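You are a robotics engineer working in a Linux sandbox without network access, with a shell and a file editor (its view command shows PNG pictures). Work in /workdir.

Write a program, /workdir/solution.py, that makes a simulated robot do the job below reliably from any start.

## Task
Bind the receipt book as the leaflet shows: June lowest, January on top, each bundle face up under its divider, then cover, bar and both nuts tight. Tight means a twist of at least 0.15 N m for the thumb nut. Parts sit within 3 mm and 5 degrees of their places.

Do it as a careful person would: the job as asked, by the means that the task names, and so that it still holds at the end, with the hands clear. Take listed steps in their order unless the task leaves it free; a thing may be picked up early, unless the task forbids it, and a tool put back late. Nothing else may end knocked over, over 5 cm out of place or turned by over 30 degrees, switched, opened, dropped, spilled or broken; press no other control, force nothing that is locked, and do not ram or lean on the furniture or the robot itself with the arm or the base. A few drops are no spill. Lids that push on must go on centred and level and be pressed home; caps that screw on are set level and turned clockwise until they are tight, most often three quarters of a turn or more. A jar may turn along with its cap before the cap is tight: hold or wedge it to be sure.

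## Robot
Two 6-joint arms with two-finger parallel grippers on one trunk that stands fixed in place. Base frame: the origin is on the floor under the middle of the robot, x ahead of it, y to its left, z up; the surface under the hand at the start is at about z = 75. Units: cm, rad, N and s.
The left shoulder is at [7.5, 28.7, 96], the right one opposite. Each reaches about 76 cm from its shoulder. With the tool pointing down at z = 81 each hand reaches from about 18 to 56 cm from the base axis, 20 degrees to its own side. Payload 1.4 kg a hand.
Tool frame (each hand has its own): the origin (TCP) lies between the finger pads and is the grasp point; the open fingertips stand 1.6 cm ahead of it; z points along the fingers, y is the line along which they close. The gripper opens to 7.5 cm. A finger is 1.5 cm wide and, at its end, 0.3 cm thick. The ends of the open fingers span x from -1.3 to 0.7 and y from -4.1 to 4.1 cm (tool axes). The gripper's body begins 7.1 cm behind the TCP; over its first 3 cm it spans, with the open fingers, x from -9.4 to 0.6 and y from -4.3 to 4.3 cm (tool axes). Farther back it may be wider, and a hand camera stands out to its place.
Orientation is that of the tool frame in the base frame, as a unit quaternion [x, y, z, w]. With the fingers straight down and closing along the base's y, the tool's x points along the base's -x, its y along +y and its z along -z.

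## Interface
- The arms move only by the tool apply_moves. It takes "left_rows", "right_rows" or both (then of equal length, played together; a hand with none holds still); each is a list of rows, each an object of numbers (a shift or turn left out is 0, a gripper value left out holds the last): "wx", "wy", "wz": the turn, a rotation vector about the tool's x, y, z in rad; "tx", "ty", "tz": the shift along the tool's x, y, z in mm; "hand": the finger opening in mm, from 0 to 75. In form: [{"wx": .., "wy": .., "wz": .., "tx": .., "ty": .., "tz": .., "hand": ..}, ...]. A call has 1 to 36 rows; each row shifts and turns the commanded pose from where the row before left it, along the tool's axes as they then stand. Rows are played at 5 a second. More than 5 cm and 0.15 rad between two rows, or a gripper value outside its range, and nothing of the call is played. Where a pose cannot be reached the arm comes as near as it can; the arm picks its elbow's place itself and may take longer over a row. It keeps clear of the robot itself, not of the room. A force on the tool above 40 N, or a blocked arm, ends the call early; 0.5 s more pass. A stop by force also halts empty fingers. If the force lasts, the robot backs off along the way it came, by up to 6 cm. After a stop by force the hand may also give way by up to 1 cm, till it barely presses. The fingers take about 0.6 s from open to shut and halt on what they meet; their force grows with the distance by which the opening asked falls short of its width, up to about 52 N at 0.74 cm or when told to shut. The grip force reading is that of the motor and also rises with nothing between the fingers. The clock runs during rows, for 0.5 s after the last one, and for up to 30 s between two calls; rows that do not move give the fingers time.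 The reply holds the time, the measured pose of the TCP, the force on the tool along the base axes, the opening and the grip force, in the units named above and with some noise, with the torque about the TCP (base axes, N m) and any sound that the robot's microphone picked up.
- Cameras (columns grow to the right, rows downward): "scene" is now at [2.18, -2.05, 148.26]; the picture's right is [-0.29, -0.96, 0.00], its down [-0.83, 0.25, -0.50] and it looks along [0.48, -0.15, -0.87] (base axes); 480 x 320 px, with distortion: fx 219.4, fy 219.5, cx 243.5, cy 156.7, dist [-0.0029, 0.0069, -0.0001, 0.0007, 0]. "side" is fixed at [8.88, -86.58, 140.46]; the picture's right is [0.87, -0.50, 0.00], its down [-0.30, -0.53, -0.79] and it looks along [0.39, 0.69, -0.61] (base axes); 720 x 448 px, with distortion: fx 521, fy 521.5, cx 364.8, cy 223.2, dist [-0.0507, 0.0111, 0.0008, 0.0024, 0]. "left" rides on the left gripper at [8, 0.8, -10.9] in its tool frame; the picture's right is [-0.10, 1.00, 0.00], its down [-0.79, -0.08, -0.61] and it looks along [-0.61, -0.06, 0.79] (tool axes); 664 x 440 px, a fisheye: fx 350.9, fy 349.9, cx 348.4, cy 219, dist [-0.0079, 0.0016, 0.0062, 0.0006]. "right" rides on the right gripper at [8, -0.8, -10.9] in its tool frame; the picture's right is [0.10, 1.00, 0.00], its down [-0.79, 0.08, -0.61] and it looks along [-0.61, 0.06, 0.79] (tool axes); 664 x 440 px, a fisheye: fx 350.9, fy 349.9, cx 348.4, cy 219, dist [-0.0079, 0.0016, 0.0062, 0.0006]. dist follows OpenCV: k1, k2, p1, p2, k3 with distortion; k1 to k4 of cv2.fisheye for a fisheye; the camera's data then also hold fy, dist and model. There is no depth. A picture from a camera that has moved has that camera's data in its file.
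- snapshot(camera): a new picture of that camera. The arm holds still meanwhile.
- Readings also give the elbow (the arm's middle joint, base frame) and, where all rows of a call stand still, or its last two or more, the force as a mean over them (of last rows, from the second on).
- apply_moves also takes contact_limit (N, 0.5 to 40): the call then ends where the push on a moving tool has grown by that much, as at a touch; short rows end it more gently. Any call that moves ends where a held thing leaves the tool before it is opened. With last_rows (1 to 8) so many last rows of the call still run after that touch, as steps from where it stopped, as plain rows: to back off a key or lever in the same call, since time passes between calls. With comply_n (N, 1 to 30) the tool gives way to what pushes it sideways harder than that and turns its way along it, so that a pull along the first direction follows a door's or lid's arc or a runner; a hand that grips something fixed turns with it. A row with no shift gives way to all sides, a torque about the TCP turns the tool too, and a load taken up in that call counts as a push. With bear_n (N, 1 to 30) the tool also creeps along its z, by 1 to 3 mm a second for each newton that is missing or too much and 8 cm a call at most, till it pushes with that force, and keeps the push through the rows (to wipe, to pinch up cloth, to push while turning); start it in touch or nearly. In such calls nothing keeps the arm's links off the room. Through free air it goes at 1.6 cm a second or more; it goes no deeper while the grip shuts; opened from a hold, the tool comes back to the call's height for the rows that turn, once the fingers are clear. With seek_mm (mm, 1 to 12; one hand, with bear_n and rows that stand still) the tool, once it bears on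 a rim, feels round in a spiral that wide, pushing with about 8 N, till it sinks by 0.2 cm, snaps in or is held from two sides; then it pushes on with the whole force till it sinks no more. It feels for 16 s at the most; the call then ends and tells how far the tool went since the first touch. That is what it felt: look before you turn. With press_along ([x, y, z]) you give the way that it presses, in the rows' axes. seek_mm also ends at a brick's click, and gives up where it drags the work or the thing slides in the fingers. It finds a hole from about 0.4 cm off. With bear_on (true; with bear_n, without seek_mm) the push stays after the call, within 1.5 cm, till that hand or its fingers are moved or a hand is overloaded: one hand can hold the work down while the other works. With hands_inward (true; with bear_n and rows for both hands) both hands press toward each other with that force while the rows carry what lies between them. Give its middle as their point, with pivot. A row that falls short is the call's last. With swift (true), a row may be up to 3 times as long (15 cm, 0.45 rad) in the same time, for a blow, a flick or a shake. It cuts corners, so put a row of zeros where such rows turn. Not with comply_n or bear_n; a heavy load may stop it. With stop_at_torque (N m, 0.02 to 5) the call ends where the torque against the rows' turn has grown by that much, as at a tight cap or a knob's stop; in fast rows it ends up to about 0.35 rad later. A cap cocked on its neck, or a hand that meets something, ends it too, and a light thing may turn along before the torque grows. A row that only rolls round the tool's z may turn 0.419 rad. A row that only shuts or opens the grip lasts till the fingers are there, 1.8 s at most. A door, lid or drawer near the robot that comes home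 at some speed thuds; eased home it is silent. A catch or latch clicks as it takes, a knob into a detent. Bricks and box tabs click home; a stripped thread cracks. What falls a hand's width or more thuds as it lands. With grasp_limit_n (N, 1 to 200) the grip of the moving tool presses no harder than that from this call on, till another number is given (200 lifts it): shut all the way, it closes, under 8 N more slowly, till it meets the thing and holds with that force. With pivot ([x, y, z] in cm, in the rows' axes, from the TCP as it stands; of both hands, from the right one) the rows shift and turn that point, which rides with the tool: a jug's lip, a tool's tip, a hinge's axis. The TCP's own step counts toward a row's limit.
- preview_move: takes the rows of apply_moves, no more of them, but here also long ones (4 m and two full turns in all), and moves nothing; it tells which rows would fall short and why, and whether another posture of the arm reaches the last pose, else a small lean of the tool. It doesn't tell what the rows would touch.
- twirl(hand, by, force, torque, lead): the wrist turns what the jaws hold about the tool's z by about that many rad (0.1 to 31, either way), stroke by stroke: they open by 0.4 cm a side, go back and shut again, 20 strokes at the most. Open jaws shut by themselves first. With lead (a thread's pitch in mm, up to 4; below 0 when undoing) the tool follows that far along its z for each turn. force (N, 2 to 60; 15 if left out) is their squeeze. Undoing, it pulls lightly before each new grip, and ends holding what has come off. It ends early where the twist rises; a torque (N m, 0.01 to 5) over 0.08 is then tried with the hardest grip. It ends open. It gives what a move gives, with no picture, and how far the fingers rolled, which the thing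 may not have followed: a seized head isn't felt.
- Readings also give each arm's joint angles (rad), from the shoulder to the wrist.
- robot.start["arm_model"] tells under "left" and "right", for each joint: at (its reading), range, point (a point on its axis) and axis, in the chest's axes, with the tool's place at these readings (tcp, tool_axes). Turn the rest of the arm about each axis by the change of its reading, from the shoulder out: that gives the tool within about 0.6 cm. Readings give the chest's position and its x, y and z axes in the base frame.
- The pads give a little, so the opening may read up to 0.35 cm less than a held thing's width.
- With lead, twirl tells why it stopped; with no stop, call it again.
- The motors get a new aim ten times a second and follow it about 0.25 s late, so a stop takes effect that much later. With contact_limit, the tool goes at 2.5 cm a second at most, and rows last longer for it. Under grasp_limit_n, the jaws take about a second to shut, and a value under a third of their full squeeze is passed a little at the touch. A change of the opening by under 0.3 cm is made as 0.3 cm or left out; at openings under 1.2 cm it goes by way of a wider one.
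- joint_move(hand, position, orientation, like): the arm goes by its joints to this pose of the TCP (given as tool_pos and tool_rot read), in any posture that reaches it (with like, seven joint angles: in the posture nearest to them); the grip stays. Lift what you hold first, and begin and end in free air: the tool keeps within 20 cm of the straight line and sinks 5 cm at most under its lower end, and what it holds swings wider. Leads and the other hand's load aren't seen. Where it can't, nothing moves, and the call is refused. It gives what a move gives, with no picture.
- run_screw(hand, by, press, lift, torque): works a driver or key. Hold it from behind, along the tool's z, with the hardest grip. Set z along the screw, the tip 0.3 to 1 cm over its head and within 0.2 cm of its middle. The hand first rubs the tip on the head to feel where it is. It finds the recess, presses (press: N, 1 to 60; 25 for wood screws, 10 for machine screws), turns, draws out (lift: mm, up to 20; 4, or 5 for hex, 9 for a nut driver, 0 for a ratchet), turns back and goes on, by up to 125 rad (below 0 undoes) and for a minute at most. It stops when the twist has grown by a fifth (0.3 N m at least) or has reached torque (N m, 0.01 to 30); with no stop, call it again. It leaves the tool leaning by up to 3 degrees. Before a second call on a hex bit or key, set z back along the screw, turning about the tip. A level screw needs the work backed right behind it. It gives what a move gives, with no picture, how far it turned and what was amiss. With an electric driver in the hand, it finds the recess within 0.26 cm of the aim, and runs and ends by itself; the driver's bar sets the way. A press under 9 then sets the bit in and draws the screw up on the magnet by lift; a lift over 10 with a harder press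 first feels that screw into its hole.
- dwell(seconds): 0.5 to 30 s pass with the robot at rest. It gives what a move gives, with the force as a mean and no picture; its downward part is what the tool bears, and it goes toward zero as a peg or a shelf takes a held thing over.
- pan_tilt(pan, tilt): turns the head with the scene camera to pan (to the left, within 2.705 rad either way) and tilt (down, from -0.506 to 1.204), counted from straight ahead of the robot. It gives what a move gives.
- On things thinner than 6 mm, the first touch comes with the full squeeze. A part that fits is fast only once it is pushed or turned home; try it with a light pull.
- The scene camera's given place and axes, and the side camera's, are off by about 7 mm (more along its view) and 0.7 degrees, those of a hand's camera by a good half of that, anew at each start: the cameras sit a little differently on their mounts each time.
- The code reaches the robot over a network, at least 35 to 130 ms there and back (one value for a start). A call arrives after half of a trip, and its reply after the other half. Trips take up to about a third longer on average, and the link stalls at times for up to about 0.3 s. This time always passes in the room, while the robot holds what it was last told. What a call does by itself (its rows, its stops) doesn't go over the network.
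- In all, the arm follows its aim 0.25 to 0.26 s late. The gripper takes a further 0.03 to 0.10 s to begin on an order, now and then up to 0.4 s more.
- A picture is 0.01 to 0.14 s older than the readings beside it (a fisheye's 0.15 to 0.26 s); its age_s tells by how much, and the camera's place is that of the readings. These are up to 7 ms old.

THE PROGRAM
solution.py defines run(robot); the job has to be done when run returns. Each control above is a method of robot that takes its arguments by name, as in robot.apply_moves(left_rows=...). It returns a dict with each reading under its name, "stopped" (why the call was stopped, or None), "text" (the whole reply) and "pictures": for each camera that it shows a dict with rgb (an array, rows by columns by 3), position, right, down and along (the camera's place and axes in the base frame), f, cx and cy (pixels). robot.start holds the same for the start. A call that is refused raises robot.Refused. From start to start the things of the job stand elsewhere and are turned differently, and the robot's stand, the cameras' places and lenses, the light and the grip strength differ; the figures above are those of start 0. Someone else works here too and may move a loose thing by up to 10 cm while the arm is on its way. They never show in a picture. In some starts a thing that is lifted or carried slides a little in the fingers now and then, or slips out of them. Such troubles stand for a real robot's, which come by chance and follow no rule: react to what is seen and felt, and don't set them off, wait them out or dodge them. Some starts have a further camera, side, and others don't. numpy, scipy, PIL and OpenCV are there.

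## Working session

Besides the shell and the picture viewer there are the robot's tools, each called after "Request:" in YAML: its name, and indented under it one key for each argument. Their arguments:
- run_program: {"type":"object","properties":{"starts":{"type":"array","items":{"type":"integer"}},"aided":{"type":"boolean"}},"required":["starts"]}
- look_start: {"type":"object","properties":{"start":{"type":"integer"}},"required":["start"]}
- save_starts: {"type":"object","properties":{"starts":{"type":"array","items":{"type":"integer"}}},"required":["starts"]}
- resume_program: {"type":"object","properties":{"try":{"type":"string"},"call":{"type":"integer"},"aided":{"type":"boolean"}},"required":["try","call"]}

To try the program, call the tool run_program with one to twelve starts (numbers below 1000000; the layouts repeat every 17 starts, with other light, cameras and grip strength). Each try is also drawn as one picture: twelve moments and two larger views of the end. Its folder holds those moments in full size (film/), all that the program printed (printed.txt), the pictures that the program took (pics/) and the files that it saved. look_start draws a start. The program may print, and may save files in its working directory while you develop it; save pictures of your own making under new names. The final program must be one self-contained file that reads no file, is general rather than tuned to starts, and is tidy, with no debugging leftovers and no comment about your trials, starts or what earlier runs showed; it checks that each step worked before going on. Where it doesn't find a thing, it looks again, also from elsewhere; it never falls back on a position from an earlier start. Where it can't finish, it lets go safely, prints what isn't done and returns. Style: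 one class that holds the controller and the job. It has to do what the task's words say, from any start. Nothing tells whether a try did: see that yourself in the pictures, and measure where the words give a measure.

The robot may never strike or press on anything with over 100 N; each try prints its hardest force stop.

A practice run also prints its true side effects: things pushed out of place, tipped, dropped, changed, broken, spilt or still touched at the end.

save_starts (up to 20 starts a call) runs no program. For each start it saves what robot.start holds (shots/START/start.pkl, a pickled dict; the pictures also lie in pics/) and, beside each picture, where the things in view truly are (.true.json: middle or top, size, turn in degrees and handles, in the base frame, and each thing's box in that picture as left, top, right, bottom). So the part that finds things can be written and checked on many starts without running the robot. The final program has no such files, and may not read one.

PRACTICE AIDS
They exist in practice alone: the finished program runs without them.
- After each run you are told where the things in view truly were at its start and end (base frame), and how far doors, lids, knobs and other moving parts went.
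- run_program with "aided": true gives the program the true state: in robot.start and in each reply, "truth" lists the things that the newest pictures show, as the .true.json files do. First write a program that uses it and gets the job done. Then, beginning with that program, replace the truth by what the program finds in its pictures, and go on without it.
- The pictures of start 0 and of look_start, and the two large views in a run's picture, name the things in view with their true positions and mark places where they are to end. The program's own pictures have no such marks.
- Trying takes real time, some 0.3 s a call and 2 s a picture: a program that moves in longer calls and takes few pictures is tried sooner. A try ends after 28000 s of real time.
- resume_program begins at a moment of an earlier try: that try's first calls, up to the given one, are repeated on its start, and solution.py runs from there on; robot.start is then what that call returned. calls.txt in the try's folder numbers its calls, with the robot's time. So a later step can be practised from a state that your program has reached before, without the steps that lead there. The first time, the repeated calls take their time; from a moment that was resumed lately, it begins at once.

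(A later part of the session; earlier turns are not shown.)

```bash
cd /workdir && wc -l src/*.py && cat src/d_job.py
```

```text
  581 src/a_core.py
  104 src/b_map.py
  208 src/c_job.py
  503 src/d_job.py
   73 src/dev.py
   35 src/hooks.py
   40 src/m_exp.py
   25 src/m_id.py
   32 src/m_nut.py
    2 src/m_stack.py
   14 src/m_strip.py
    2 src/m_survey.py
 1619 total

    def recognise(self, view, thing, found):
        """Whether what was found is this very thing, and face up."""
        if not found or thing.name not in FACES + ["board"]:
            return bool(found)
        rivals = [name for name in FACES + ["board"] if name not in [t.name for t in self.stack[:-1]]]
        own = likeness(view, found.pose, thing.name)
        return own > 0.2 and own > max(likeness(view, found.pose, name) for name in rivals) - 0.1

    def sweep(self, view, thing, under):
        """What may be the thing in a whole view, however it is turned, if it lies at about this height."""
        around = looked_at(view, under + SIZE[thing.kind][2])
        if thing.kind == "nut":
            others = [t.pose for t in self.things.values() if t.kind == "nut" and t is not thing]
            # The book's yellow and orange dividers look brassy too.
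            end = -6.8 if under > RISER else 7.0
            book = carry(self.things["board"].pose, list(product((-8.3, end), (-3.4, 3.4), (0, self.stack_height()))))
            for guess in detect(without(view, [book]), "brass", around, 20, [0.0], 5):
                found = guess.score > 0.55 and locate_nut([view], guess.pose)
                if found and found.quality > 0.6 and all(apart(found.pose, other) > 2 for other in others):
                    yield found
            return
        turns = 0.05 * np.arange(-31, 32) if thing.kind == "bar" else 0.07 * np.arange(-45, 45)
        for guess in detect(view, thing.kind, around, 20, turns, 12):
            found = best_fit(view, thing.kind, [guess.pose], LOOSE, [(9, 5, 3, 2)], 0.72)
            if found and found.seen > 0.7 and found.worst > 0.4 and self.recognise(view, thing, found):
                yield found

    def search(self, thing, heights=None):
        """Looks for a thing where it last was, then over the whole desk; heights are what it may lie on."""
        low = [TRAY] if thing.kind == "nut" else [DESK + 0.3, RISER, RISER + 1.2]
        heights = heights or low + [BOOK + self.stack_height()]
        x, y = self.things["board"].pose[:2, 3]
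        side = 1 if thing.kind in ("nut", "bundle") else -1
        places = [(x + dx, y + side * dy) for dy in (36, 24, 12, 0, 48, -12, -24, -36, -48) for dx in (-10, 0, 10, -18)
                  if x + dx > 22]
        if thing.pose is not None:
            last = thing.pose[:2, 3]
            places = [last] + sorted(places, key=lambda place: norm(place - last))
        for x, y in places:
            view = self.look_from(self.arms[int(y < 0)], tool_at(x, y, TRAY, lean=min(0.3, (x - 33) / 50)) @ at(z=-13.5))
            finds = [found for under in heights for found in self.sweep(view, thing, under)
                     if sum(apart(found.pose, decoy) < 2 for decoy in thing.decoys) < 2]
            if finds:
                thing.pose, thing.lost = max(finds, key=lambda found: found.quality).pose, False
                return
        raise LookupError(f"the {thing.name} was not found")

    # ------------------------------------------------------------ taking and putting

    def stack_height(self):
        return sum(SIZE[thing.kind][2] for thing in self.stack if thing.kind != "nut")

    def ways_to_carry(self, thing, source, target, awkward):
        """The arms and grips that take the thing from source to target; after a miss, at another place on it."""
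        kind = thing.kind
        shifts = np.roll([0, 0.7, -0.7, 4.5] if kind == "bar" else [0, 1.5, -2.0, 3.0], -thing.misses)
        choices = [(0, [0]), (0, [0.7, -0.7, 1.4, -1.4])] if kind == "nut" else [(s, [0, np.pi]) for s in shifts[:2]]
        arms = sorted(self.arms, key=lambda arm: apart(arm.base, source))
        for (shift, yaws), lean, arm in product(choices, LEANS, arms):
            for grip in (grip_for(kind, lean, shift, yaw) for yaw in yaws):
                start, end = facing(arm, kind, source) @ grip, facing(arm, kind, target) @ grip
                if reaches(arm, end, start, at(z=3) @ start) and (awkward or self.has_room(start, kind)):
                    yield arm, grip

    def has_room(self, tool, kind):
        return clear_of_book(inv(self.things["board"].pose) @ tool, gap=opening_for(kind))

    def way_to_book(self, thing, source, awkward):
        """As above for the book. Only an awkward way leans the hand far or uses up the arm's reach."""
        hover = self.things["board"].pose @ on_posts(thing, POST_HEIGHT + 1.0)
        for arm, grip in self.ways_to_carry(thing, source, hover, awkward):
            if awkward or lean_of(grip) < 0.39 and reaches(arm, at(0.7) @ facing(arm, thing.kind, hover) @ grip):
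                return arm, grip
        return None

    def spots_for(self, thing):
        """Free places near the book where the thing can be laid down and taken again."""
        book, spots = self.things["board"].pose, self.free_spots
        desk = [level(book @ at(-16, y), DESK) for y in (0, 2, -2)]
        if thing.kind == "bar":
            spots = [between(a, b, 0.5) @ at(yaw=np.pi / 2) for a, b in combinations(spots, 2) if apart(a, b) < 9]
        spots = sorted(spots, key=lambda spot: apart(spot, book @ at(-8)))
        spots = {"nut": desk + spots, "bundle": spots + desk}.get(thing.kind, spots)
        return [spot @ at(z=SIZE[thing.kind][2]) for spot in spots
                if abs(spot[1, 3]) < 15 and not any(in_the_way(spot, thing.kind, t) for t in self.things.values())]

    def plan(self, thing):
        """The arm, grip and spot for the thing's next move: to the book, or to a spot from which that works."""
        if thing.kind == "nut" and tilt_of(thing.pose) > 0.1:
            return self.plan_to_right(thing)
        moves = list(product((False, True), [None] + self.spots_for(thing)))
        if in_the_way(self.things["board"].pose, "board", thing) or self.covers_another(thing):
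            moves.sort(key=lambda move: move[1] is None)
        for awkward, spot in moves:
            way = self.way_to_book(thing, thing.pose if spot is None else spot, awkward)
            if way and spot is None:
                return *way, None
            for arm, grip in self.ways_to_carry(thing, thing.pose, spot, awkward) if way else []:
                if self.has_room(facing(arm, thing.kind, spot) @ grip, thing.kind):
                    return arm, grip, facing(arm, thing.kind, spot)
        raise LookupError(f"the {thing.name} is out of reach")

    def tipping_places(self):
        """The arms and the headings at free spots in front with which a hand can lean far both ways."""
        book = self.things["board"].pose
        spots = sorted((s for s in self.free_spots if (inv(book) @ s)[0, 3] < -5), key=lambda s: apart(s, book))
        for spot, arm, heading in product(spots, self.arms, [1.25, -1.25, 1.0, -1.0, 1.45, -1.45, 0.75, -0.75]):
            place = at(*spot[:3, 3], heading)
            tools = [place @ at(z=z) @ pinch(lean) for z, lean in product((0.6, 4.5), (-0.73, 0.73))]
            if apart(arm.base, place) < 42 and reaches(arm, *tools) and all(self.has_room(t, "nut") for t in tools):
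                yield arm, place

    def plan_to_right(self, nut):
        """The next move for a fallen nut: to a tipping place, and there a quarter turn toward upright."""
        tipped, places = tilt_of(nut.pose), list(self.tipping_places())
        swing = min(0.7, (tipped - (np.pi / 2 if tipped > 2 else 0)) / 2)
        moves = [(arm, place, yaw, -lean, lean) for arm, place in places if apart(place, nut.pose) < 2.5
                 for yaw, lean in ([(yaw_of(place), swing)] if tipped > 3 else [(0, swing), (np.pi, -swing)])]
        moves += [(arm, place, yaw, lean, lean) for lean, (arm, place) in product(LEANS, places)
                  for yaw in ([bearing(arm, nut.pose), 0.7, -0.7] if tipped > 3 else [0, np.pi])]
        for awkward, (arm, place, yaw, first, last) in product((False, True), moves):
            grip = pitched(-tipped) @ at(yaw=yaw) @ pinch(first)
            start, spot = nut.pose @ grip, place @ pinch(last) @ inv(grip)
            if reaches(arm, start, at(z=3) @ start) and (awkward or self.has_room(start, "nut")):
                up, out = np.cos(tilt_of(spot)), np.sin(tilt_of(spot))
                return arm, grip, at(z=max(0.6 * abs(up) + 1.24 * out, up + 0.7 * out)) @ spot
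        raise LookupError(f"the fallen {nut.name} is out of reach")

    def covers_another(self, thing):
        """Whether this sheet lies so squarely on another that a grip would take both."""
        others = [t.pose for t in self.things.values() if t.name in FACES and t is not thing and t not in self.stack]
        return thing.name in FACES and any((abs((inv(thing.pose) @ pose)[:2, 3]) < [8, 2]).all() for pose in others)

    def inspect(self, arm, thing, grip):
        """Tells whether the thing lies about where it is expected, and measures it."""
        if thing.kind == "nut":
            return self.inspect_nut(arm, thing)
        for shift in (at(), at(2, 2, 3)):
            view = self.look_from(arm, at(z=5.0) @ thing.pose @ grip, shift)
            found = locate(view, thing.kind, thing.pose, 1.5, ROUGH if tilt_of(thing.pose) < 0.01 else LOOSE)
            if self.recognise(view, thing, found):
                flat = best_fit(view, thing.kind, [level(found.pose)], ROUGH, least=found.quality - 0.03) or found
                thing.pose = level(flat.pose) if tilt_of(flat.pose) < 0.04 else found.pose
                for top in np.add([DESK, TRAY, RISER], SIZE[thing.kind][2]):
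                    if abs(thing.pose[2, 3] - top) < 0.15:
                        thing.pose = slid_to(view, thing.pose, top)
                return True
        return False

    def inspect_nut(self, arm, nut):
        """A nut is too small to tell its distance, so it is looked at from two sides."""
        place = at(*nut.pose[:3, 3], bearing(arm, nut.pose))
        lean = np.clip((apart(arm.base, place) - 36) / 45, 0, 0.5)
        found = locate_nut([self.look_from(arm, place @ tool_at(yaw=yaw, lean=lean) @ at(z=-6)) for yaw in (-0.3, 0.3)],
                           place)
        if found:
            nut.pose = facing(arm, "nut", found.pose)
        self.dbg = found
        return bool(found)

    def feel_face(self, arm, thing, goal):
        """Feels for the thing's face, then brings the open fingers down no deeper than it is thick."""
        depth = -carry(inv(thing.pose) @ goal, [0, 0, FINGERTIP])[2]
        self.open(arm, 2.5)
        self.sink(arm, at(z=depth + 0.6) @ goal, 1.2, 0.3)
        self.move(arm, at(z=depth - 0.5) @ goal, pace=0.3, free=False)
        bent = 0.012 * arm.force[2]
        goal = at(z=(self.tool(arm) - goal)[2, 3] + bent - 0.65 * SIZE[thing.kind][2]) @ goal
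        log('   felt', show(inv(thing.pose) @ self.tool(arm) @ at(z=FINGERTIP)), arm.force)
        for _ in range(6):
            self.move(arm, at(z=1.2) @ goal, pace=0.5, free=False)
            self.open(arm, opening_for(thing.kind))
            for height in (0.8, 0.5, 0.3, 0.15, 0.08, 0.0, 0.0, 0.0, 0.0):
                if (self.tool(arm) - goal)[2, 3] > 0.03:
                    self.move(arm, at(z=height) @ goal, pace=0.2)
            log('   shallow', (self.tool(arm) - goal)[:3, 3])
            if abs((self.tool(arm) - goal)[2, 3]) < 0.25 * SIZE[thing.kind][2]:
                break

    def pick(self, arm, thing, grip):
        goal = thing.pose @ grip
        self.move(arm, at(z=3.2) @ goal, pace=1.5)
        if self.covers_another(thing) or thing.name in FACES and thing.misses % 2:
            self.feel_face(arm, thing, goal)
        else:
            self.open(arm, opening_for(thing.kind))
            self.sink(arm, at(z=1.3) @ goal, 1.2, 0.2)
            self.move(arm, goal, pace=0.5, free=False)
        self.shut(arm, GRIP_FORCE[thing.kind])
        arm.holds, arm.grip = thing, inv(thing.pose) @ at(z=(self.tool(arm) - goal)[2, 3]) @ goal
        if abs(arm.gap - SIZE[thing.kind][1]) > 0.6:
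            thing.misses += 1
            raise RuntimeError(f"the fingers missed the {thing.name}")
        self.move(arm, at(z=4.0) @ goal, pace=1.0)

    def look_at_held(self, arm, least=0.62, spreads=(AT_HEIGHT,)):
        """Measures how the thing sits in the fingers; spreads tell how well that is known of a nut."""
        view, thing, best = self.look(arm), arm.holds, None
        if thing.kind == "nut":
            least, trials = 0.5, product([0], (0, 0.35, -0.35), spreads)
        else:
            trials = product([0, 0.1, -0.1, 0.2, -0.2, 0.35, -0.35], (0, 0.35, -0.35), [HELD])
        for pitch, rise, spread in trials:
            expected = self.tool(arm) @ inv(arm.grip) @ at(z=rise) @ pitched(pitch)
            found = locate(view, thing.kind, expected, 2.0, spread, least)
            if found and (not best or found.quality > best.quality + 0.05):
                best = found
            if best and (thing.kind == "nut" or best.quality > least + 0.14 and best.worst > 0.2):
                break
        if not best:
            raise RuntimeError(f"the {thing.name} does not sit right in the fingers")
        self.dbg = best
        thing.pose, arm.grip = best.pose, inv(best.pose) @ self.tool(arm)
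        return view

    def put_down(self, arm, spot):
        thing = arm.holds
        self.travel(arm, at(z=3.0) @ spot @ arm.grip)
        if thing.kind != "nut":
            with suppress(RuntimeError):
                self.look_at_held(arm)
        self.sink(arm, at(z=0.7) @ spot @ arm.grip, 1.2, 0.2)
        self.move(arm, spot @ arm.grip, pace=0.5, free=False)
        self.open(arm, opening_for(thing.kind))
        thing.pose = spot
        self.move(arm, at(z=4.0) @ spot @ arm.grip, pace=1.5)

    # ------------------------------------------------------------ the book

    def fit_posts(self, view, book, above, spread, which=(0, 1)):
        """The book's pose by what shows of these posts above the given height."""
        groups = edges("posts", carry(inv(book), view.pose[:3, 3]))
        shape = [(name, group[group[:, 2] > above]) for k, (name, group) in enumerate(groups)
                 if k // 2 in which and group[:, 2].max() > above]
        fits = [fit(view, shape, book @ at(x, y), spread, (3, 2), book) for x in (-0.1, 0.1) for y in (-0.12, 0, 0.12)]
        return max(fits, key=lambda f: f.quality + f.matched.mean() - 0.03 * f.strain)

    def top_of_book(self):
        """What the book shows from above, and its place in the book's frame."""
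        top, barred = [self.things["board"], *self.stack[:len(FACES)]][-1], len(self.stack) > len(FACES)
        seat = at(z=self.stack_height() - barred * SIZE["bar"][2])
        kind = "barred" if barred else top.kind
        return Record(name=top.name, kind=kind, pose=self.things["board"].pose @ seat, decoys=[]), seat

    def see_book(self, arm, view):
        """Measures the book by its top part and the posts; tells whether both are as expected."""
        top, seat = self.top_of_book()
        found = locate(view, top.kind, top.pose, 2.0, ROUGH)
        if not found or abs((found.pose - top.pose)[2, 3]) > 0.7 or tilt_of(found.pose) > 0.05:
            return False
        book = slid_to(view, level(found.pose), BOOK + seat[2, 3]) @ inv(seat)
        self.dbg = found, Record(quality=0, worst=0, pose=book)
        if top.kind != "barred":
            posts = self.fit_posts(view, book, self.stack_height() + 0.1, (0.25, 0.2, 0.1, 0.001, 0.001, 0.015))
            self.dbg = found, posts
            if posts.quality < 0.35:
                return False
            book = posts.pose
        self.things["board"].pose, self.book_seen_by = book, arm
        return True

    def look_at_book(self, arm, lean):
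        board = self.things["board"]
        for attempt, shift in enumerate([at(-2.5), at(-4, 0, 3), at(-3, -2, 2)] * 2):
            if attempt == 3:
                top, seat = self.top_of_book()
                self.search(top, [top.pose[2, 3] - SIZE[top.kind][2]])
                board.pose = level(top.pose @ inv(seat), BOOK)
            height = max(POST_HEIGHT + 2.7, self.stack_height() + 5.5)
            if self.see_book(arm, self.look_from(arm, shift @ board.pose @ tool_at(z=height, lean=np.clip(lean, -0.2, 0.25)))):
                return
        raise RuntimeError("the book is not as it was left")

    def thread(self, arm, on_tips):
        """Brings the held thing over the posts and a little way down them; on_tips is its pose as it meets them."""
        thing = arm.holds

        def over_tips(height, x=0.0, y=0.0):
            return at(x, y, height) @ on_tips @ arm.grip

        def depth():
            return (over_tips(0) - self.tool(arm))[2, 3]

        for x, y in PECKS if thing.kind == "nut" else PECKS[:7]:
            self.sink(arm, over_tips(0.35, x, y), 0.9, 0.07)
            self.note(arm, 'hover', x, y)
            self.move(arm, over_tips(-1.0, x, y), pace=0.2, free=False)
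            self.note(arm, 'down', x, y)
            if thing.kind == "nut" and depth() < 0.3:
                arm.grip = at(z=-depth()) @ arm.grip
                self.look_at_held(arm)
            for radius in (0.13, 0.26):
                if depth() < 0.45:
                    ring = [*arc(x, y, 0, radius, count=8)[[*range(8), 0], :2], (x, y)]
                    self.move(arm, *[over_tips(-1.0, *place) for place in ring], pace=0.15, free=False)
                    self.note(arm, 'stirred', x, y)
            if depth() > 0.45:
                return
            self.move(arm, over_tips(1.5), pace=1.0, free=False)
            self.look_at_held(arm)
        thing.misses += 1
        raise RuntimeError(f"the {thing.name} did not go onto the posts")

    def lay_on_stack(self, arm):
        """Threads the held part, checks that the posts stand through it and lets it down."""
        thing, book, height = arm.holds, self.things["board"].pose, self.stack_height()

        def down_to(underside):
            return book @ on_posts(thing, underside) @ arm.grip

        self.travel(arm, down_to(POST_HEIGHT + 1.5))
        self.look_at_held(arm)
        self.thread(arm, book @ on_posts(thing, POST_HEIGHT))
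        self.move(arm, down_to(max(POST_HEIGHT - 1.7, height + 0.5)), pace=0.4, free=False)
        view = self.look_at_held(arm, 0.5)
        holes = carry(inv(book) @ thing.pose @ inv(on_posts(thing, 0)), np.c_[POSTS, [0, 0]])[:, 2].max()
        posts = self.fit_posts(view, book, min(holes + SIZE[thing.kind][2], POST_HEIGHT - 0.5), (0.15, 0.15, 0.1, 0.002, 0.002, 0.02))
        log('   threaded %.2f' % (holes - POST_HEIGHT), 'posts q %.2f' % posts.quality, show(inv(book) @ posts.pose))
        if holes > POST_HEIGHT - 0.45 or posts.quality < 0.3:
            thing.misses += 1
            raise RuntimeError(f"the {thing.name} is not on both posts")
        tips = carry(arm.grip, [(x, y, FINGERTIP) for x in (-0.5, 0.6) for y in (-arm.gap / 2, arm.gap / 2)])
        under = height + max(0.05, 0.1 - tips[:, 2].min() - SIZE[thing.kind][2])
        while not clear_of_posts(on_posts(thing, under) @ arm.grip):
            under += 0.1
        if holes - under > 1.5:
            self.move(arm, down_to(under + 0.7), pace=0.6)
        self.move(arm, down_to(under), pace=0.4, free=False)
        self.open(arm, SIZE[thing.kind][1] + 1.4)
        self.stack.append(thing)
        self.move(arm, down_to(max(under + 2.0, POST_HEIGHT + 0.8)), pace=1.5)
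        self.look_at_book(arm, lean_of(arm.grip))

    # ------------------------------------------------------------ the nuts

    def set_nut(self, arm):
        """Sets the held nut on its post and leaves it there, down at the thread."""
        nut, book = arm.holds, self.things["board"].pose
        tip = facing(arm, "nut", book @ on_posts(nut, POST_HEIGHT))
        low, high = turning_range(arm, tip, arm.grip)
        tip = tip @ at(yaw=np.clip(-yaw_of(tip @ arm.grip), low, high))
        self.travel(arm, at(z=1.6) @ tip @ arm.grip)
        post = self.fit_posts(self.look_at_held(arm, spreads=(HELD_NUT, AT_HEIGHT)), book, self.stack_height() + 0.1,
                              (0.1, 0.1, 0.01, 0.001, 0.001, 0.001), [int(nut.name == "far nut")])
        log('   tip q %.2f' % post.quality, show(inv(book) @ post.pose))
        if post.quality < 0.4:
            raise RuntimeError("the post is not where it was")
        self.thread(arm, tip)
        self.open(arm, opening_for("nut"))
        self.stack.append(nut)

    def way_to_turn(self, axis):
        """The arm, its grip on a nut and the turns at which each stroke starts and ends."""
        ways = []
        for arm, lean in product(self.arms, LEANS):
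            grip = grip_for("nut", lean)
            low, high = turning_range(arm, facing(arm, "nut", axis), grip)
            sweep = min(high - low, 2.1)
            start = np.clip(sweep / 2, low + sweep, high)
            if sweep > 0.55:
                ways.append((sweep - 2 * abs(lean - 0.22) - 0.02 * apart(arm.base, axis), arm, grip, start, start - sweep))
        if not ways:
            raise LookupError("a post is out of reach")
        return max(ways, key=lambda way: way[0])[1:]

    def stroke(self, arm, nut, grip, start, end, final):
        """Turns the nut clockwise, bearing down so that the book stays put; tells whether the twist stopped it."""
        press, spin, torque = (15, 0.02, 0.3) if final else (8, 0.09, 0.12)
        push = press * self.things["board"].pose[:3, :3] @ [0, -0.1, -1]

        def held(turn):
            return nut.pose @ at(yaw=turn) @ grip

        def turned():
            return yaw_of(inv(nut.pose) @ self.tool(arm))

        if final:
            start, end = (start + end) / 2 + 0.3, (start + end) / 2 - 0.3
        self.move(arm, *map(held, np.linspace(turned(), start, 12)), spin=0.125)
        self.note2(arm, nut, grip, 'open')
        self.play(arm, self.rows_to(arm, [held(start)]) + [{"hand": 0.0}], False, grasp_limit_n=200)
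        if abs(arm.gap - SIZE["nut"][1]) > 0.5:
            raise RuntimeError(f"the fingers missed the {nut.name}")
        self.play(arm, [row for share in (0.5, 1) for row in self.rows_to(arm, [held(start)], push=share * push)], False)
        self.note2(arm, nut, grip, 'pressed')
        rows = self.rows_to(arm, [held(turn) for turn in np.linspace(start, end, 12)], 1.0, spin, push)
        stopped = self.play(arm, rows, False, stop_at_torque=torque)
        self.note2(arm, nut, grip, 'turned')
        self.play(arm, self.rows_to(arm, [held(turned())]) + [{"hand": 10 * opening_for("nut")}], False)
        self.open(arm, opening_for("nut"))
        return "torque" in str(stopped)

    def reach_for_nut(self, nut):
        """Brings the open fingers round a nut on its post."""
        for _ in range(2):
            seat = self.things["board"].pose @ on_posts(nut, self.stack_height())
            arm, grip, start, end = self.way_to_turn(seat)
            log('== turn', nut.name, arm.side, 'lean %.0f' % np.degrees(lean_of(grip)), start, end)
            nut.pose = seat
            if self.inspect(arm, nut, grip) and tilt_of(nut.pose) < 0.1:
                nut.pose = level(nut.pose, min(seat[2, 3], nut.pose[2, 3] + 0.2))
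                self.open(arm, opening_for("nut"))
                self.move(arm, at(z=2.5) @ nut.pose @ grip, nut.pose @ grip, pace=1.0)
                return arm, grip, start, end
            self.look_at_book(arm, lean_of(grip))
        self.stack.remove(nut)
        nut.lost = True
        raise RuntimeError(f"the {nut.name} is not on its post")

    def tighten(self, nut):
        """Runs the nut down till it resists, then till it stands the full twist; tells whether it had to be turned."""
        snug = nut.name in self.done
        arm, grip, start, end = self.reach_for_nut(nut)
        self.book_seen_by = None
        for count in range(int(70 / (start - end))):
            stopped = self.stroke(arm, nut, grip, start, end, snug)
            if stopped and snug:
                self.move(arm, at(z=4) @ self.tool(arm), pace=1.0)
                return count > 0
            snug = stopped
        raise LookupError(f"the {nut.name} does not get tight")

    # ------------------------------------------------------------ the job

    def fetch(self, thing):
        """Takes the thing up with a hand that reaches the book, passing it on by way of a free spot if need be."""
        for _ in range(12):
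            arm, grip, spot = self.plan(thing)
            log('==', thing.name, arm.side, 'lean %.0f' % np.degrees(np.arcsin(grip[0, 2])), 'relay' if spot is not None else '')
            if spot is None and self.book_seen_by is not arm:
                self.look_at_book(arm, lean_of(grip))
            expected = thing.pose = facing(arm, thing.kind, thing.pose)
            if not self.inspect(arm, thing, grip):
                thing.decoys.append(expected)
                self.search(thing)
            elif norm(vector_of(inv(expected) @ thing.pose) / [1, 1, 1, 0.3, 0.3, 0.3]) < 1.3 and reaches(arm, thing.pose @ grip):
                thing.origin = thing.pose
                self.pick(arm, thing, grip)
                left = thing.origin @ at(z=-SIZE[thing.kind][2])
                if thing.name in FACES and abs(left[2, 3] - RISER) < 0.3 and all(apart(left, s) > 3 for s in self.free_spots):
                    self.free_spots.append(level(left, RISER))
                if spot is None:
                    return arm
                self.put_down(arm, spot)
        raise RuntimeError(f"the {thing.name} could not be taken")

    def let_go(self):
        """Gets both hands free and up; what a hand still holds goes back to where it came from."""
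        for arm in self.arms:
            thing = arm.holds
            if thing:
                self.play(arm, [{}], False)
                thing.pose, thing.lost = self.tool(arm) @ inv(arm.grip), True
                if abs(arm.gap - SIZE[thing.kind][1]) < 0.6:
                    self.move(arm, at(z=max(0.5, CRUISE - self.tool(arm)[2, 3])) @ self.tool(arm), pace=0.6, free=False)
                    self.put_down(arm, thing.origin)
                    thing.lost = False
            self.open(arm)
            if self.tool(arm)[2, 3] < CRUISE - 1:
                self.move(arm, at(z=CRUISE - self.tool(arm)[2, 3]) @ self.tool(arm), pace=1.0, free=False)

    def add(self, name):
        """Puts a thing in its place on the book, starting over when a step does not work; tells if it was not there yet."""
        thing = self.things.setdefault(name, make_thing(name))
        for _ in range(7):
            try:
                if thing.lost:
                    self.search(thing)
                    seat = self.things["board"].pose @ on_posts(thing, self.stack_height())
                    if (abs(vector_of(inv(seat) @ thing.pose)) < [0.6, 0.4, 0.7, 0.06, 0.06, 0.8 / SIZE[thing.kind][0]]).all():
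                        self.stack.append(thing)
                if thing not in self.stack:
                    (self.set_nut if thing.kind == "nut" else self.lay_on_stack)(self.fetch(thing))
                return thing.kind != "nut" or self.tighten(thing)
            except RuntimeError as trouble:
                log('TROUBLE', trouble)
                self.book_seen_by = None
                self.let_go()
        raise RuntimeError(f"the {name} could not be put in place")

    def do_job(self):
        try:
            self.survey()
            for name in ORDER:
                self.add(name)
                self.done.append(name)
            # The second nut squeezes the stack further, which may leave the first one slack.
            for name in 2 * NUTS:
                if not self.add(name):
                    break
        except (RuntimeError, LookupError, self.robot.Refused) as trouble:
            left = [name for name in ORDER if name not in self.done] or ["last check of the nuts"]
            print(f"Stopped: {trouble}. Not done: {', '.join(left)}.")
            with suppress(RuntimeError, self.robot.Refused):
                self.let_go()
        for arm in self.arms:
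            with suppress(RuntimeError, self.robot.Refused):
                self.park(arm)


def run(robot):
    Binder(robot).do_job()
```

```bash
cd /workdir && ls runs | tail -15; ls runs/018_start34 ; tail -30 runs/018_start34/log.txt; cat runs/018_start34/printed.txt | tail
```

```text
015_start30
016_start11
017_start19
018_start34
018_start35
018_start38
018_start39
018_start41
018_start42
018_start43
018_start46
018_start47
018_start48
018_start49
018_start50
calls.txt
ev.pkl
film
film.png
log.txt
pics
printed.txt
rec.pkl
solution.py
state
[832 1188]    pressed 0.6,-1.1,-0.9mm -0.5,-0.0,59.9deg [2.  0.8 7.3] [-0.04  0.04 -0.01] 2.4 
[833 1190]   ! apply_moves stopped in row 4 (right hand): the torque grew by the amount asked; the commanded pose is now the measured one [('stopped in row 4 (right hand)', 'the torque grew by the amount asked; the commanded pose is now the measured one')]
[834 1190]    turned 0.8,0.2,-0.3mm -0.0,-0.6,51.8deg [ 0.4 -0.3 -0.7] [ 0.05  0.24 -0.02] 2.4 [([51.0, -9.9, 82.9], -90.0, 1), ([55.1, -9.9, 83.8], -13.0, 0)]
[836 1193]    open -2.0,-0.8,-3.3mm -0.3,0.8,17.4deg [-0.2  0.3 -0.6] [ 0.   -0.03  0.01] 4.3 
[838 1196]    pressed -4.2,-2.3,-4.6mm -0.3,0.7,17.2deg [ 0.3  0.4 11.3] [ 0.12 -0.09  0.09] 2.4 
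[840 1202]    turned -4.6,-1.4,-4.7mm -0.8,0.5,-16.3deg [-1.8  0.9 11.8] [-0.07 -0.22  0.02] 2.4 [([51.1, -9.9, 82.9], -90.0, 1), ([55.1, -10.0, 83.8], -46.0, 0)]
[842 1207]    open -0.6,0.1,4.0mm -0.4,0.0,60.1deg [0.6 0.2 0.6] [ 0.03 -0.03 -0.03] 4.3 
[844 1209]    pressed 0.4,-1.5,0.5mm -0.7,0.0,60.6deg [-4.6  0.   6.1] [ 0.06 -0.29 -0.01] 2.38 
[845 1211]   ! apply_moves stopped in row 3 (right hand): the torque grew by the amount asked; the commanded pose is now the measured one [('stopped in row 3 (right hand)', 'the torque grew by the amount asked; the commanded pose is now the measured one')]
[846 1211]    turned 0.5,-0.2,2.2mm -0.1,-0.6,53.2deg [-0.2 -0.4 -0.6] [0.08 0.24 0.05] 2.38 [([51.0, -9.8, 82.9], -90.0, 1), ([55.1, -9.9, 83.8], -53.0, 0)]
[848 1214]    open -1.0,-1.0,-3.5mm -0.4,0.5,17.8deg [3.1 0.7 0.3] [-0.03  0.01  0.03] 4.27 
[850 1216]    pressed -3.6,-1.8,-4.8mm -0.4,0.6,16.9deg [-0.9  0.2 13.4] [ 0.13 -0.1   0.07] 2.4 
[851 1223]    turned -4.2,-1.4,-4.8mm -0.7,0.5,-16.2deg [ 2.   2.2 10.9] [-0.19 -0.09  0.11] 2.4 
[853 1227]    open -2.4,0.7,2.7mm -0.1,0.2,60.2deg [-2.9 -0.9 -0.6] [ 0.01 -0.03 -0.04] 4.3 
[855 1230]    pressed 0.3,-1.5,-0.2mm -0.5,0.1,60.2deg [-3.1 -0.4  6.9] [ 0.19  0.04 -0.04] 2.38 
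[856 1232]   ! apply_moves stopped in row 3 (right hand): the torque grew by the amount asked; the commanded pose is now the measured one [('stopped in row 3 (right hand)', 'the torque grew by the amount asked; the commanded pose is now the measured one')]
[857 1232]    turned 0.4,-1.3,2.0mm -0.5,-0.3,57.5deg [-1.6  1.3  0.6] [-0.04  0.18 -0.03] 2.38 [([51.0, -9.8, 82.9], -90.0, 0), ([55.0, -9.9, 83.9], -89.0, 0)]
[859 1235]    open -1.0,-0.2,-3.9mm 0.1,0.7,17.1deg [-0.8 -0.1 -0.5] [ 0.04 -0.03  0.01] 4.27 
[861 1237]    pressed -3.1,-2.8,-4.7mm -0.2,0.5,16.8deg [ 2.   1.2 11.3] [ 0.08  0.02 -0.02] 2.4 
[862 1246]    turned -3.9,-1.6,-4.7mm -0.6,0.6,-16.6deg [-0.6  1.  11.6] [-0.09 -0.12  0.11] 2.4 
[864 1250]    open -0.6,-0.1,3.0mm -0.4,-0.1,60.0deg [-0.7 -0.5  0.6] [-0.03  0.   -0.03] 4.3 
[866 1252]    pressed 0.4,-1.6,1.3mm -0.9,-0.1,60.3deg [3.7 0.2 7.6] [0.06 0.14 0.07] 2.38 
[867 1256]   ! apply_moves stopped in row 9 (right hand): the torque grew by the amount asked; the commanded pose is now the measured one [('stopped in row 9 (right hand)', 'the torque grew by the amount asked; the commanded pose is now the measured one')]
[868 1256]    turned -0.6,0.4,1.6mm -0.4,-0.6,32.4deg [-0.3 -0.8  0.8] [ 0.14  0.19 -0.05] 2.38 [([51.0, -9.8, 82.9], -90.0, 1), ([55.1, -9.9, 83.8], -148.0, 0)]
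[870 1259]    open -1.4,-0.5,-3.4mm -0.1,1.2,17.7deg [ 0.9 -0.3  0.6] [-0.02  0.02  0.01] 4.27 
[872 1261]    pressed -4.5,-3.0,-4.3mm -0.4,1.0,16.7deg [0.9 0.9 9.4] [ 0.1  -0.03  0.  ] 2.33 
[873 1265]   ! apply_moves stopped in row 10 (right hand): the torque grew by the amount asked; the commanded pose is now the measured one [('stopped in row 10 (right hand)', 'the torque grew by the amount asked; the commanded pose is now the measured one')]
[874 1265]    turned -1.9,-0.6,-2.9mm -0.3,-0.1,10.1deg [-0.5  0.5  2. ] [ 0.07  0.02 -0.01] 2.28 [([51.1, -9.8, 82.8], -90.0, 1), ([55.1, -9.9, 83.8], -149.0, 0)]
[881 1275]    searched near nut 633.3,298.9,768.9mm -28.2,30.4,82.2deg
[883 1282] END
Stopped: the fallen near nut is out of reach. Not done: near nut.
```

```bash
cd /workdir && tail -16 runs/018_start34/calls.txt | cut -c1-200; ls runs/018_start34/pics | tail -8; cat tools/ev.py; cat tools/replay.py
```

```text
868 1256.5 s snapshot
869 1257.7 s apply_moves
870 1258.8 s apply_moves
871 1260.0 s apply_moves
872 1261.0 s apply_moves
873 1265.0 s apply_moves
874 1265.1 s snapshot
875 1266.3 s apply_moves
876 1267.8 s apply_moves
877 1271.4 s apply_moves
878 1273.4 s apply_moves
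879 1274.4 s apply_moves
880 1275.2 s apply_moves
881 1275.2 s snapshot
882 1280.0 s apply_moves
883 1282.0 s apply_moves
914_right.json
914_right.png
925_right.json
925_right.png
931_right.json
931_right.png
938_left.json
938_left.png
import sys; sys.path.insert(0,'/workdir/tools')
from replay import *
G=code(); globals().update({k:v for k,v in G.items() if not k.startswith('__') and k not in('log','run')})
def events(run):
    F=Fake('/workdir/runs/'+run); EV=pickle.load(open(F.run+'/ev.pkl','rb'))
    for e in EV:
        if 'pose' in e:
            i=max(k for k in F.files if k<e['n']); (c,p),=F.rec[i][2]['pictures'].items()
            v=make_view(dict(p,rgb=cv2.imread(F.files[i])[...,::-1].copy())); v.pose=e['pose']; e['file']=F.files[i]
            e['view']=without(v,[carry(e['tool'],h) for h in gripper_hulls(e['gap'])]+[PLATE])
        yield e
import re
_F={}
def view_at(run,n):
    """view of the last snapshot at or before call n"""
    if run not in _F:
        F=Fake('/workdir/runs/'+run); _F[run]=F,pickle.load(open(sorted(glob.glob(F.run+'/state/*'))[-1],'rb'))
    F,st=_F[run]; i=max(k for k in F.files if k<n); (c,p),=F.rec[i][2]['pictures'].items(); arm=st['arms'][c=='right']; e=F.rec[i-1][2]
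    a=np.array(e[c+'_joint angles'])[JOINTS]; P=read_pose(arm,a); P[:3,3]=e[c+'_tool_pos']; a=solve_angles(arm,P,a,read_pose,-.01)[0]
    v=make_view(dict(p,rgb=cv2.imread(F.files[i])[...,::-1].copy())); T=true_pose(arm,a); v.pose=T@camera_mount(arm); v.tool=T; v.arm=arm; v.angles=a; v.truth=conv(F.rec[i][2].get('truth',[])); v.gap=e[c+'_finger_gap']
    return without(v,[carry(T,h) for h in gripper_hulls(v.gap)]+[PLATE])
def lines(run,pat): return [(int(re.match(r'\[(\d+)',l).group(1)),l.strip()) for l in open('/workdir/runs/%s/log.txt'%run) if re.search(pat,l) and l[0]=='[']
"""replay a run's replies offline: G,W = load(run)"""
import sys,os,pickle,glob,cv2,numpy as np
def code():
    G={'__name__':'sol'}
    t=''.join(open('/workdir/src/%s.py'%f).read() for f in('a_core','b_map','c_job','d_job','dev','hooks')); p='/tmp/all%d.py'%os.getpid(); open(p,'w').write(t); exec(compile(t,p,'exec'),G)
    return G
class Fake:
    class Refused(Exception): pass
    def __init__(s,run):
        s.run=run; s.start,s.rec=pickle.load(open(run+'/rec.pkl','rb')); s.i=0
        fs=sorted(glob.glob(run+'/pics/*.png'),key=lambda f:int(os.path.basename(f).split('_')[0]))
        idx=[i for i,r in enumerate(s.rec) if r[0]=='snapshot']; s.files=dict(zip(idx,fs[-len(idx):]))
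        for c,p in s.start.get('pictures',{}).items():
            im=cv2.imread(run+'/pics/000_%s.png'%c)
            if im is not None: p['rgb']=im[...,::-1].copy()
    def __getattr__(s,k):
        def call(**kw):
            while s.rec[s.i][0]!=k:
                if k!='snapshot':
                    if k=='preview_move': return {'stopped':None,'text':'every row is in reach','every row is in reach':''}
                    return s.lastmove
                s.i+=1
            d=dict(s.rec[s.i][2]); s.i+=1; d.setdefault('text','')
            d['pictures']={c:dict(p,rgb=cv2.imread(s.files[s.i-1])[...,::-1].copy()) for c,p in d['pictures'].items()}
            if k=='apply_moves': s.lastmove=d
            return d
        return call
def load(run):
    G=code(); G['LOG']=sys.stdout; G['W']=G['Wrap'](Fake('/workdir/runs/'+run)); G['checkpoint']=lambda *a:None
    return G,G['W']
def draw(v,fits,sc=1):
    im=v.rgb.copy(); im[v.clear==0]=im[v.clear==0]//4*3+np.uint8([0,0,50]); im=cv2.resize(im,None,fx=sc,fy=sc,interpolation=cv2.INTER_CUBIC)
    for f in fits:
        if f is None: continue
        for p,m,s in zip(f.pixels,f.matched,f.vis):
            if s: cv2.circle(im,tuple(np.int32((p+.5)*sc*8-4)),7,(0,255,0) if m else (255,0,0),-1,cv2.LINE_AA,3)
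        cv2.putText(im,'%.2f'%f.quality,tuple(np.int32(f.pixels.mean(0)*sc-[15,0])),0,0.45,(0,90,255),2)
    return np.ascontiguousarray(im[...,::-1])
def sheet(ims,nc,f):
    ims=list(ims)+[ims[0]*0]*(-len(ims)%nc); cv2.imwrite('/workdir/v/'+f,np.vstack([np.hstack(ims[i:i+nc]) for i in range(0,len(ims),nc)]))
```

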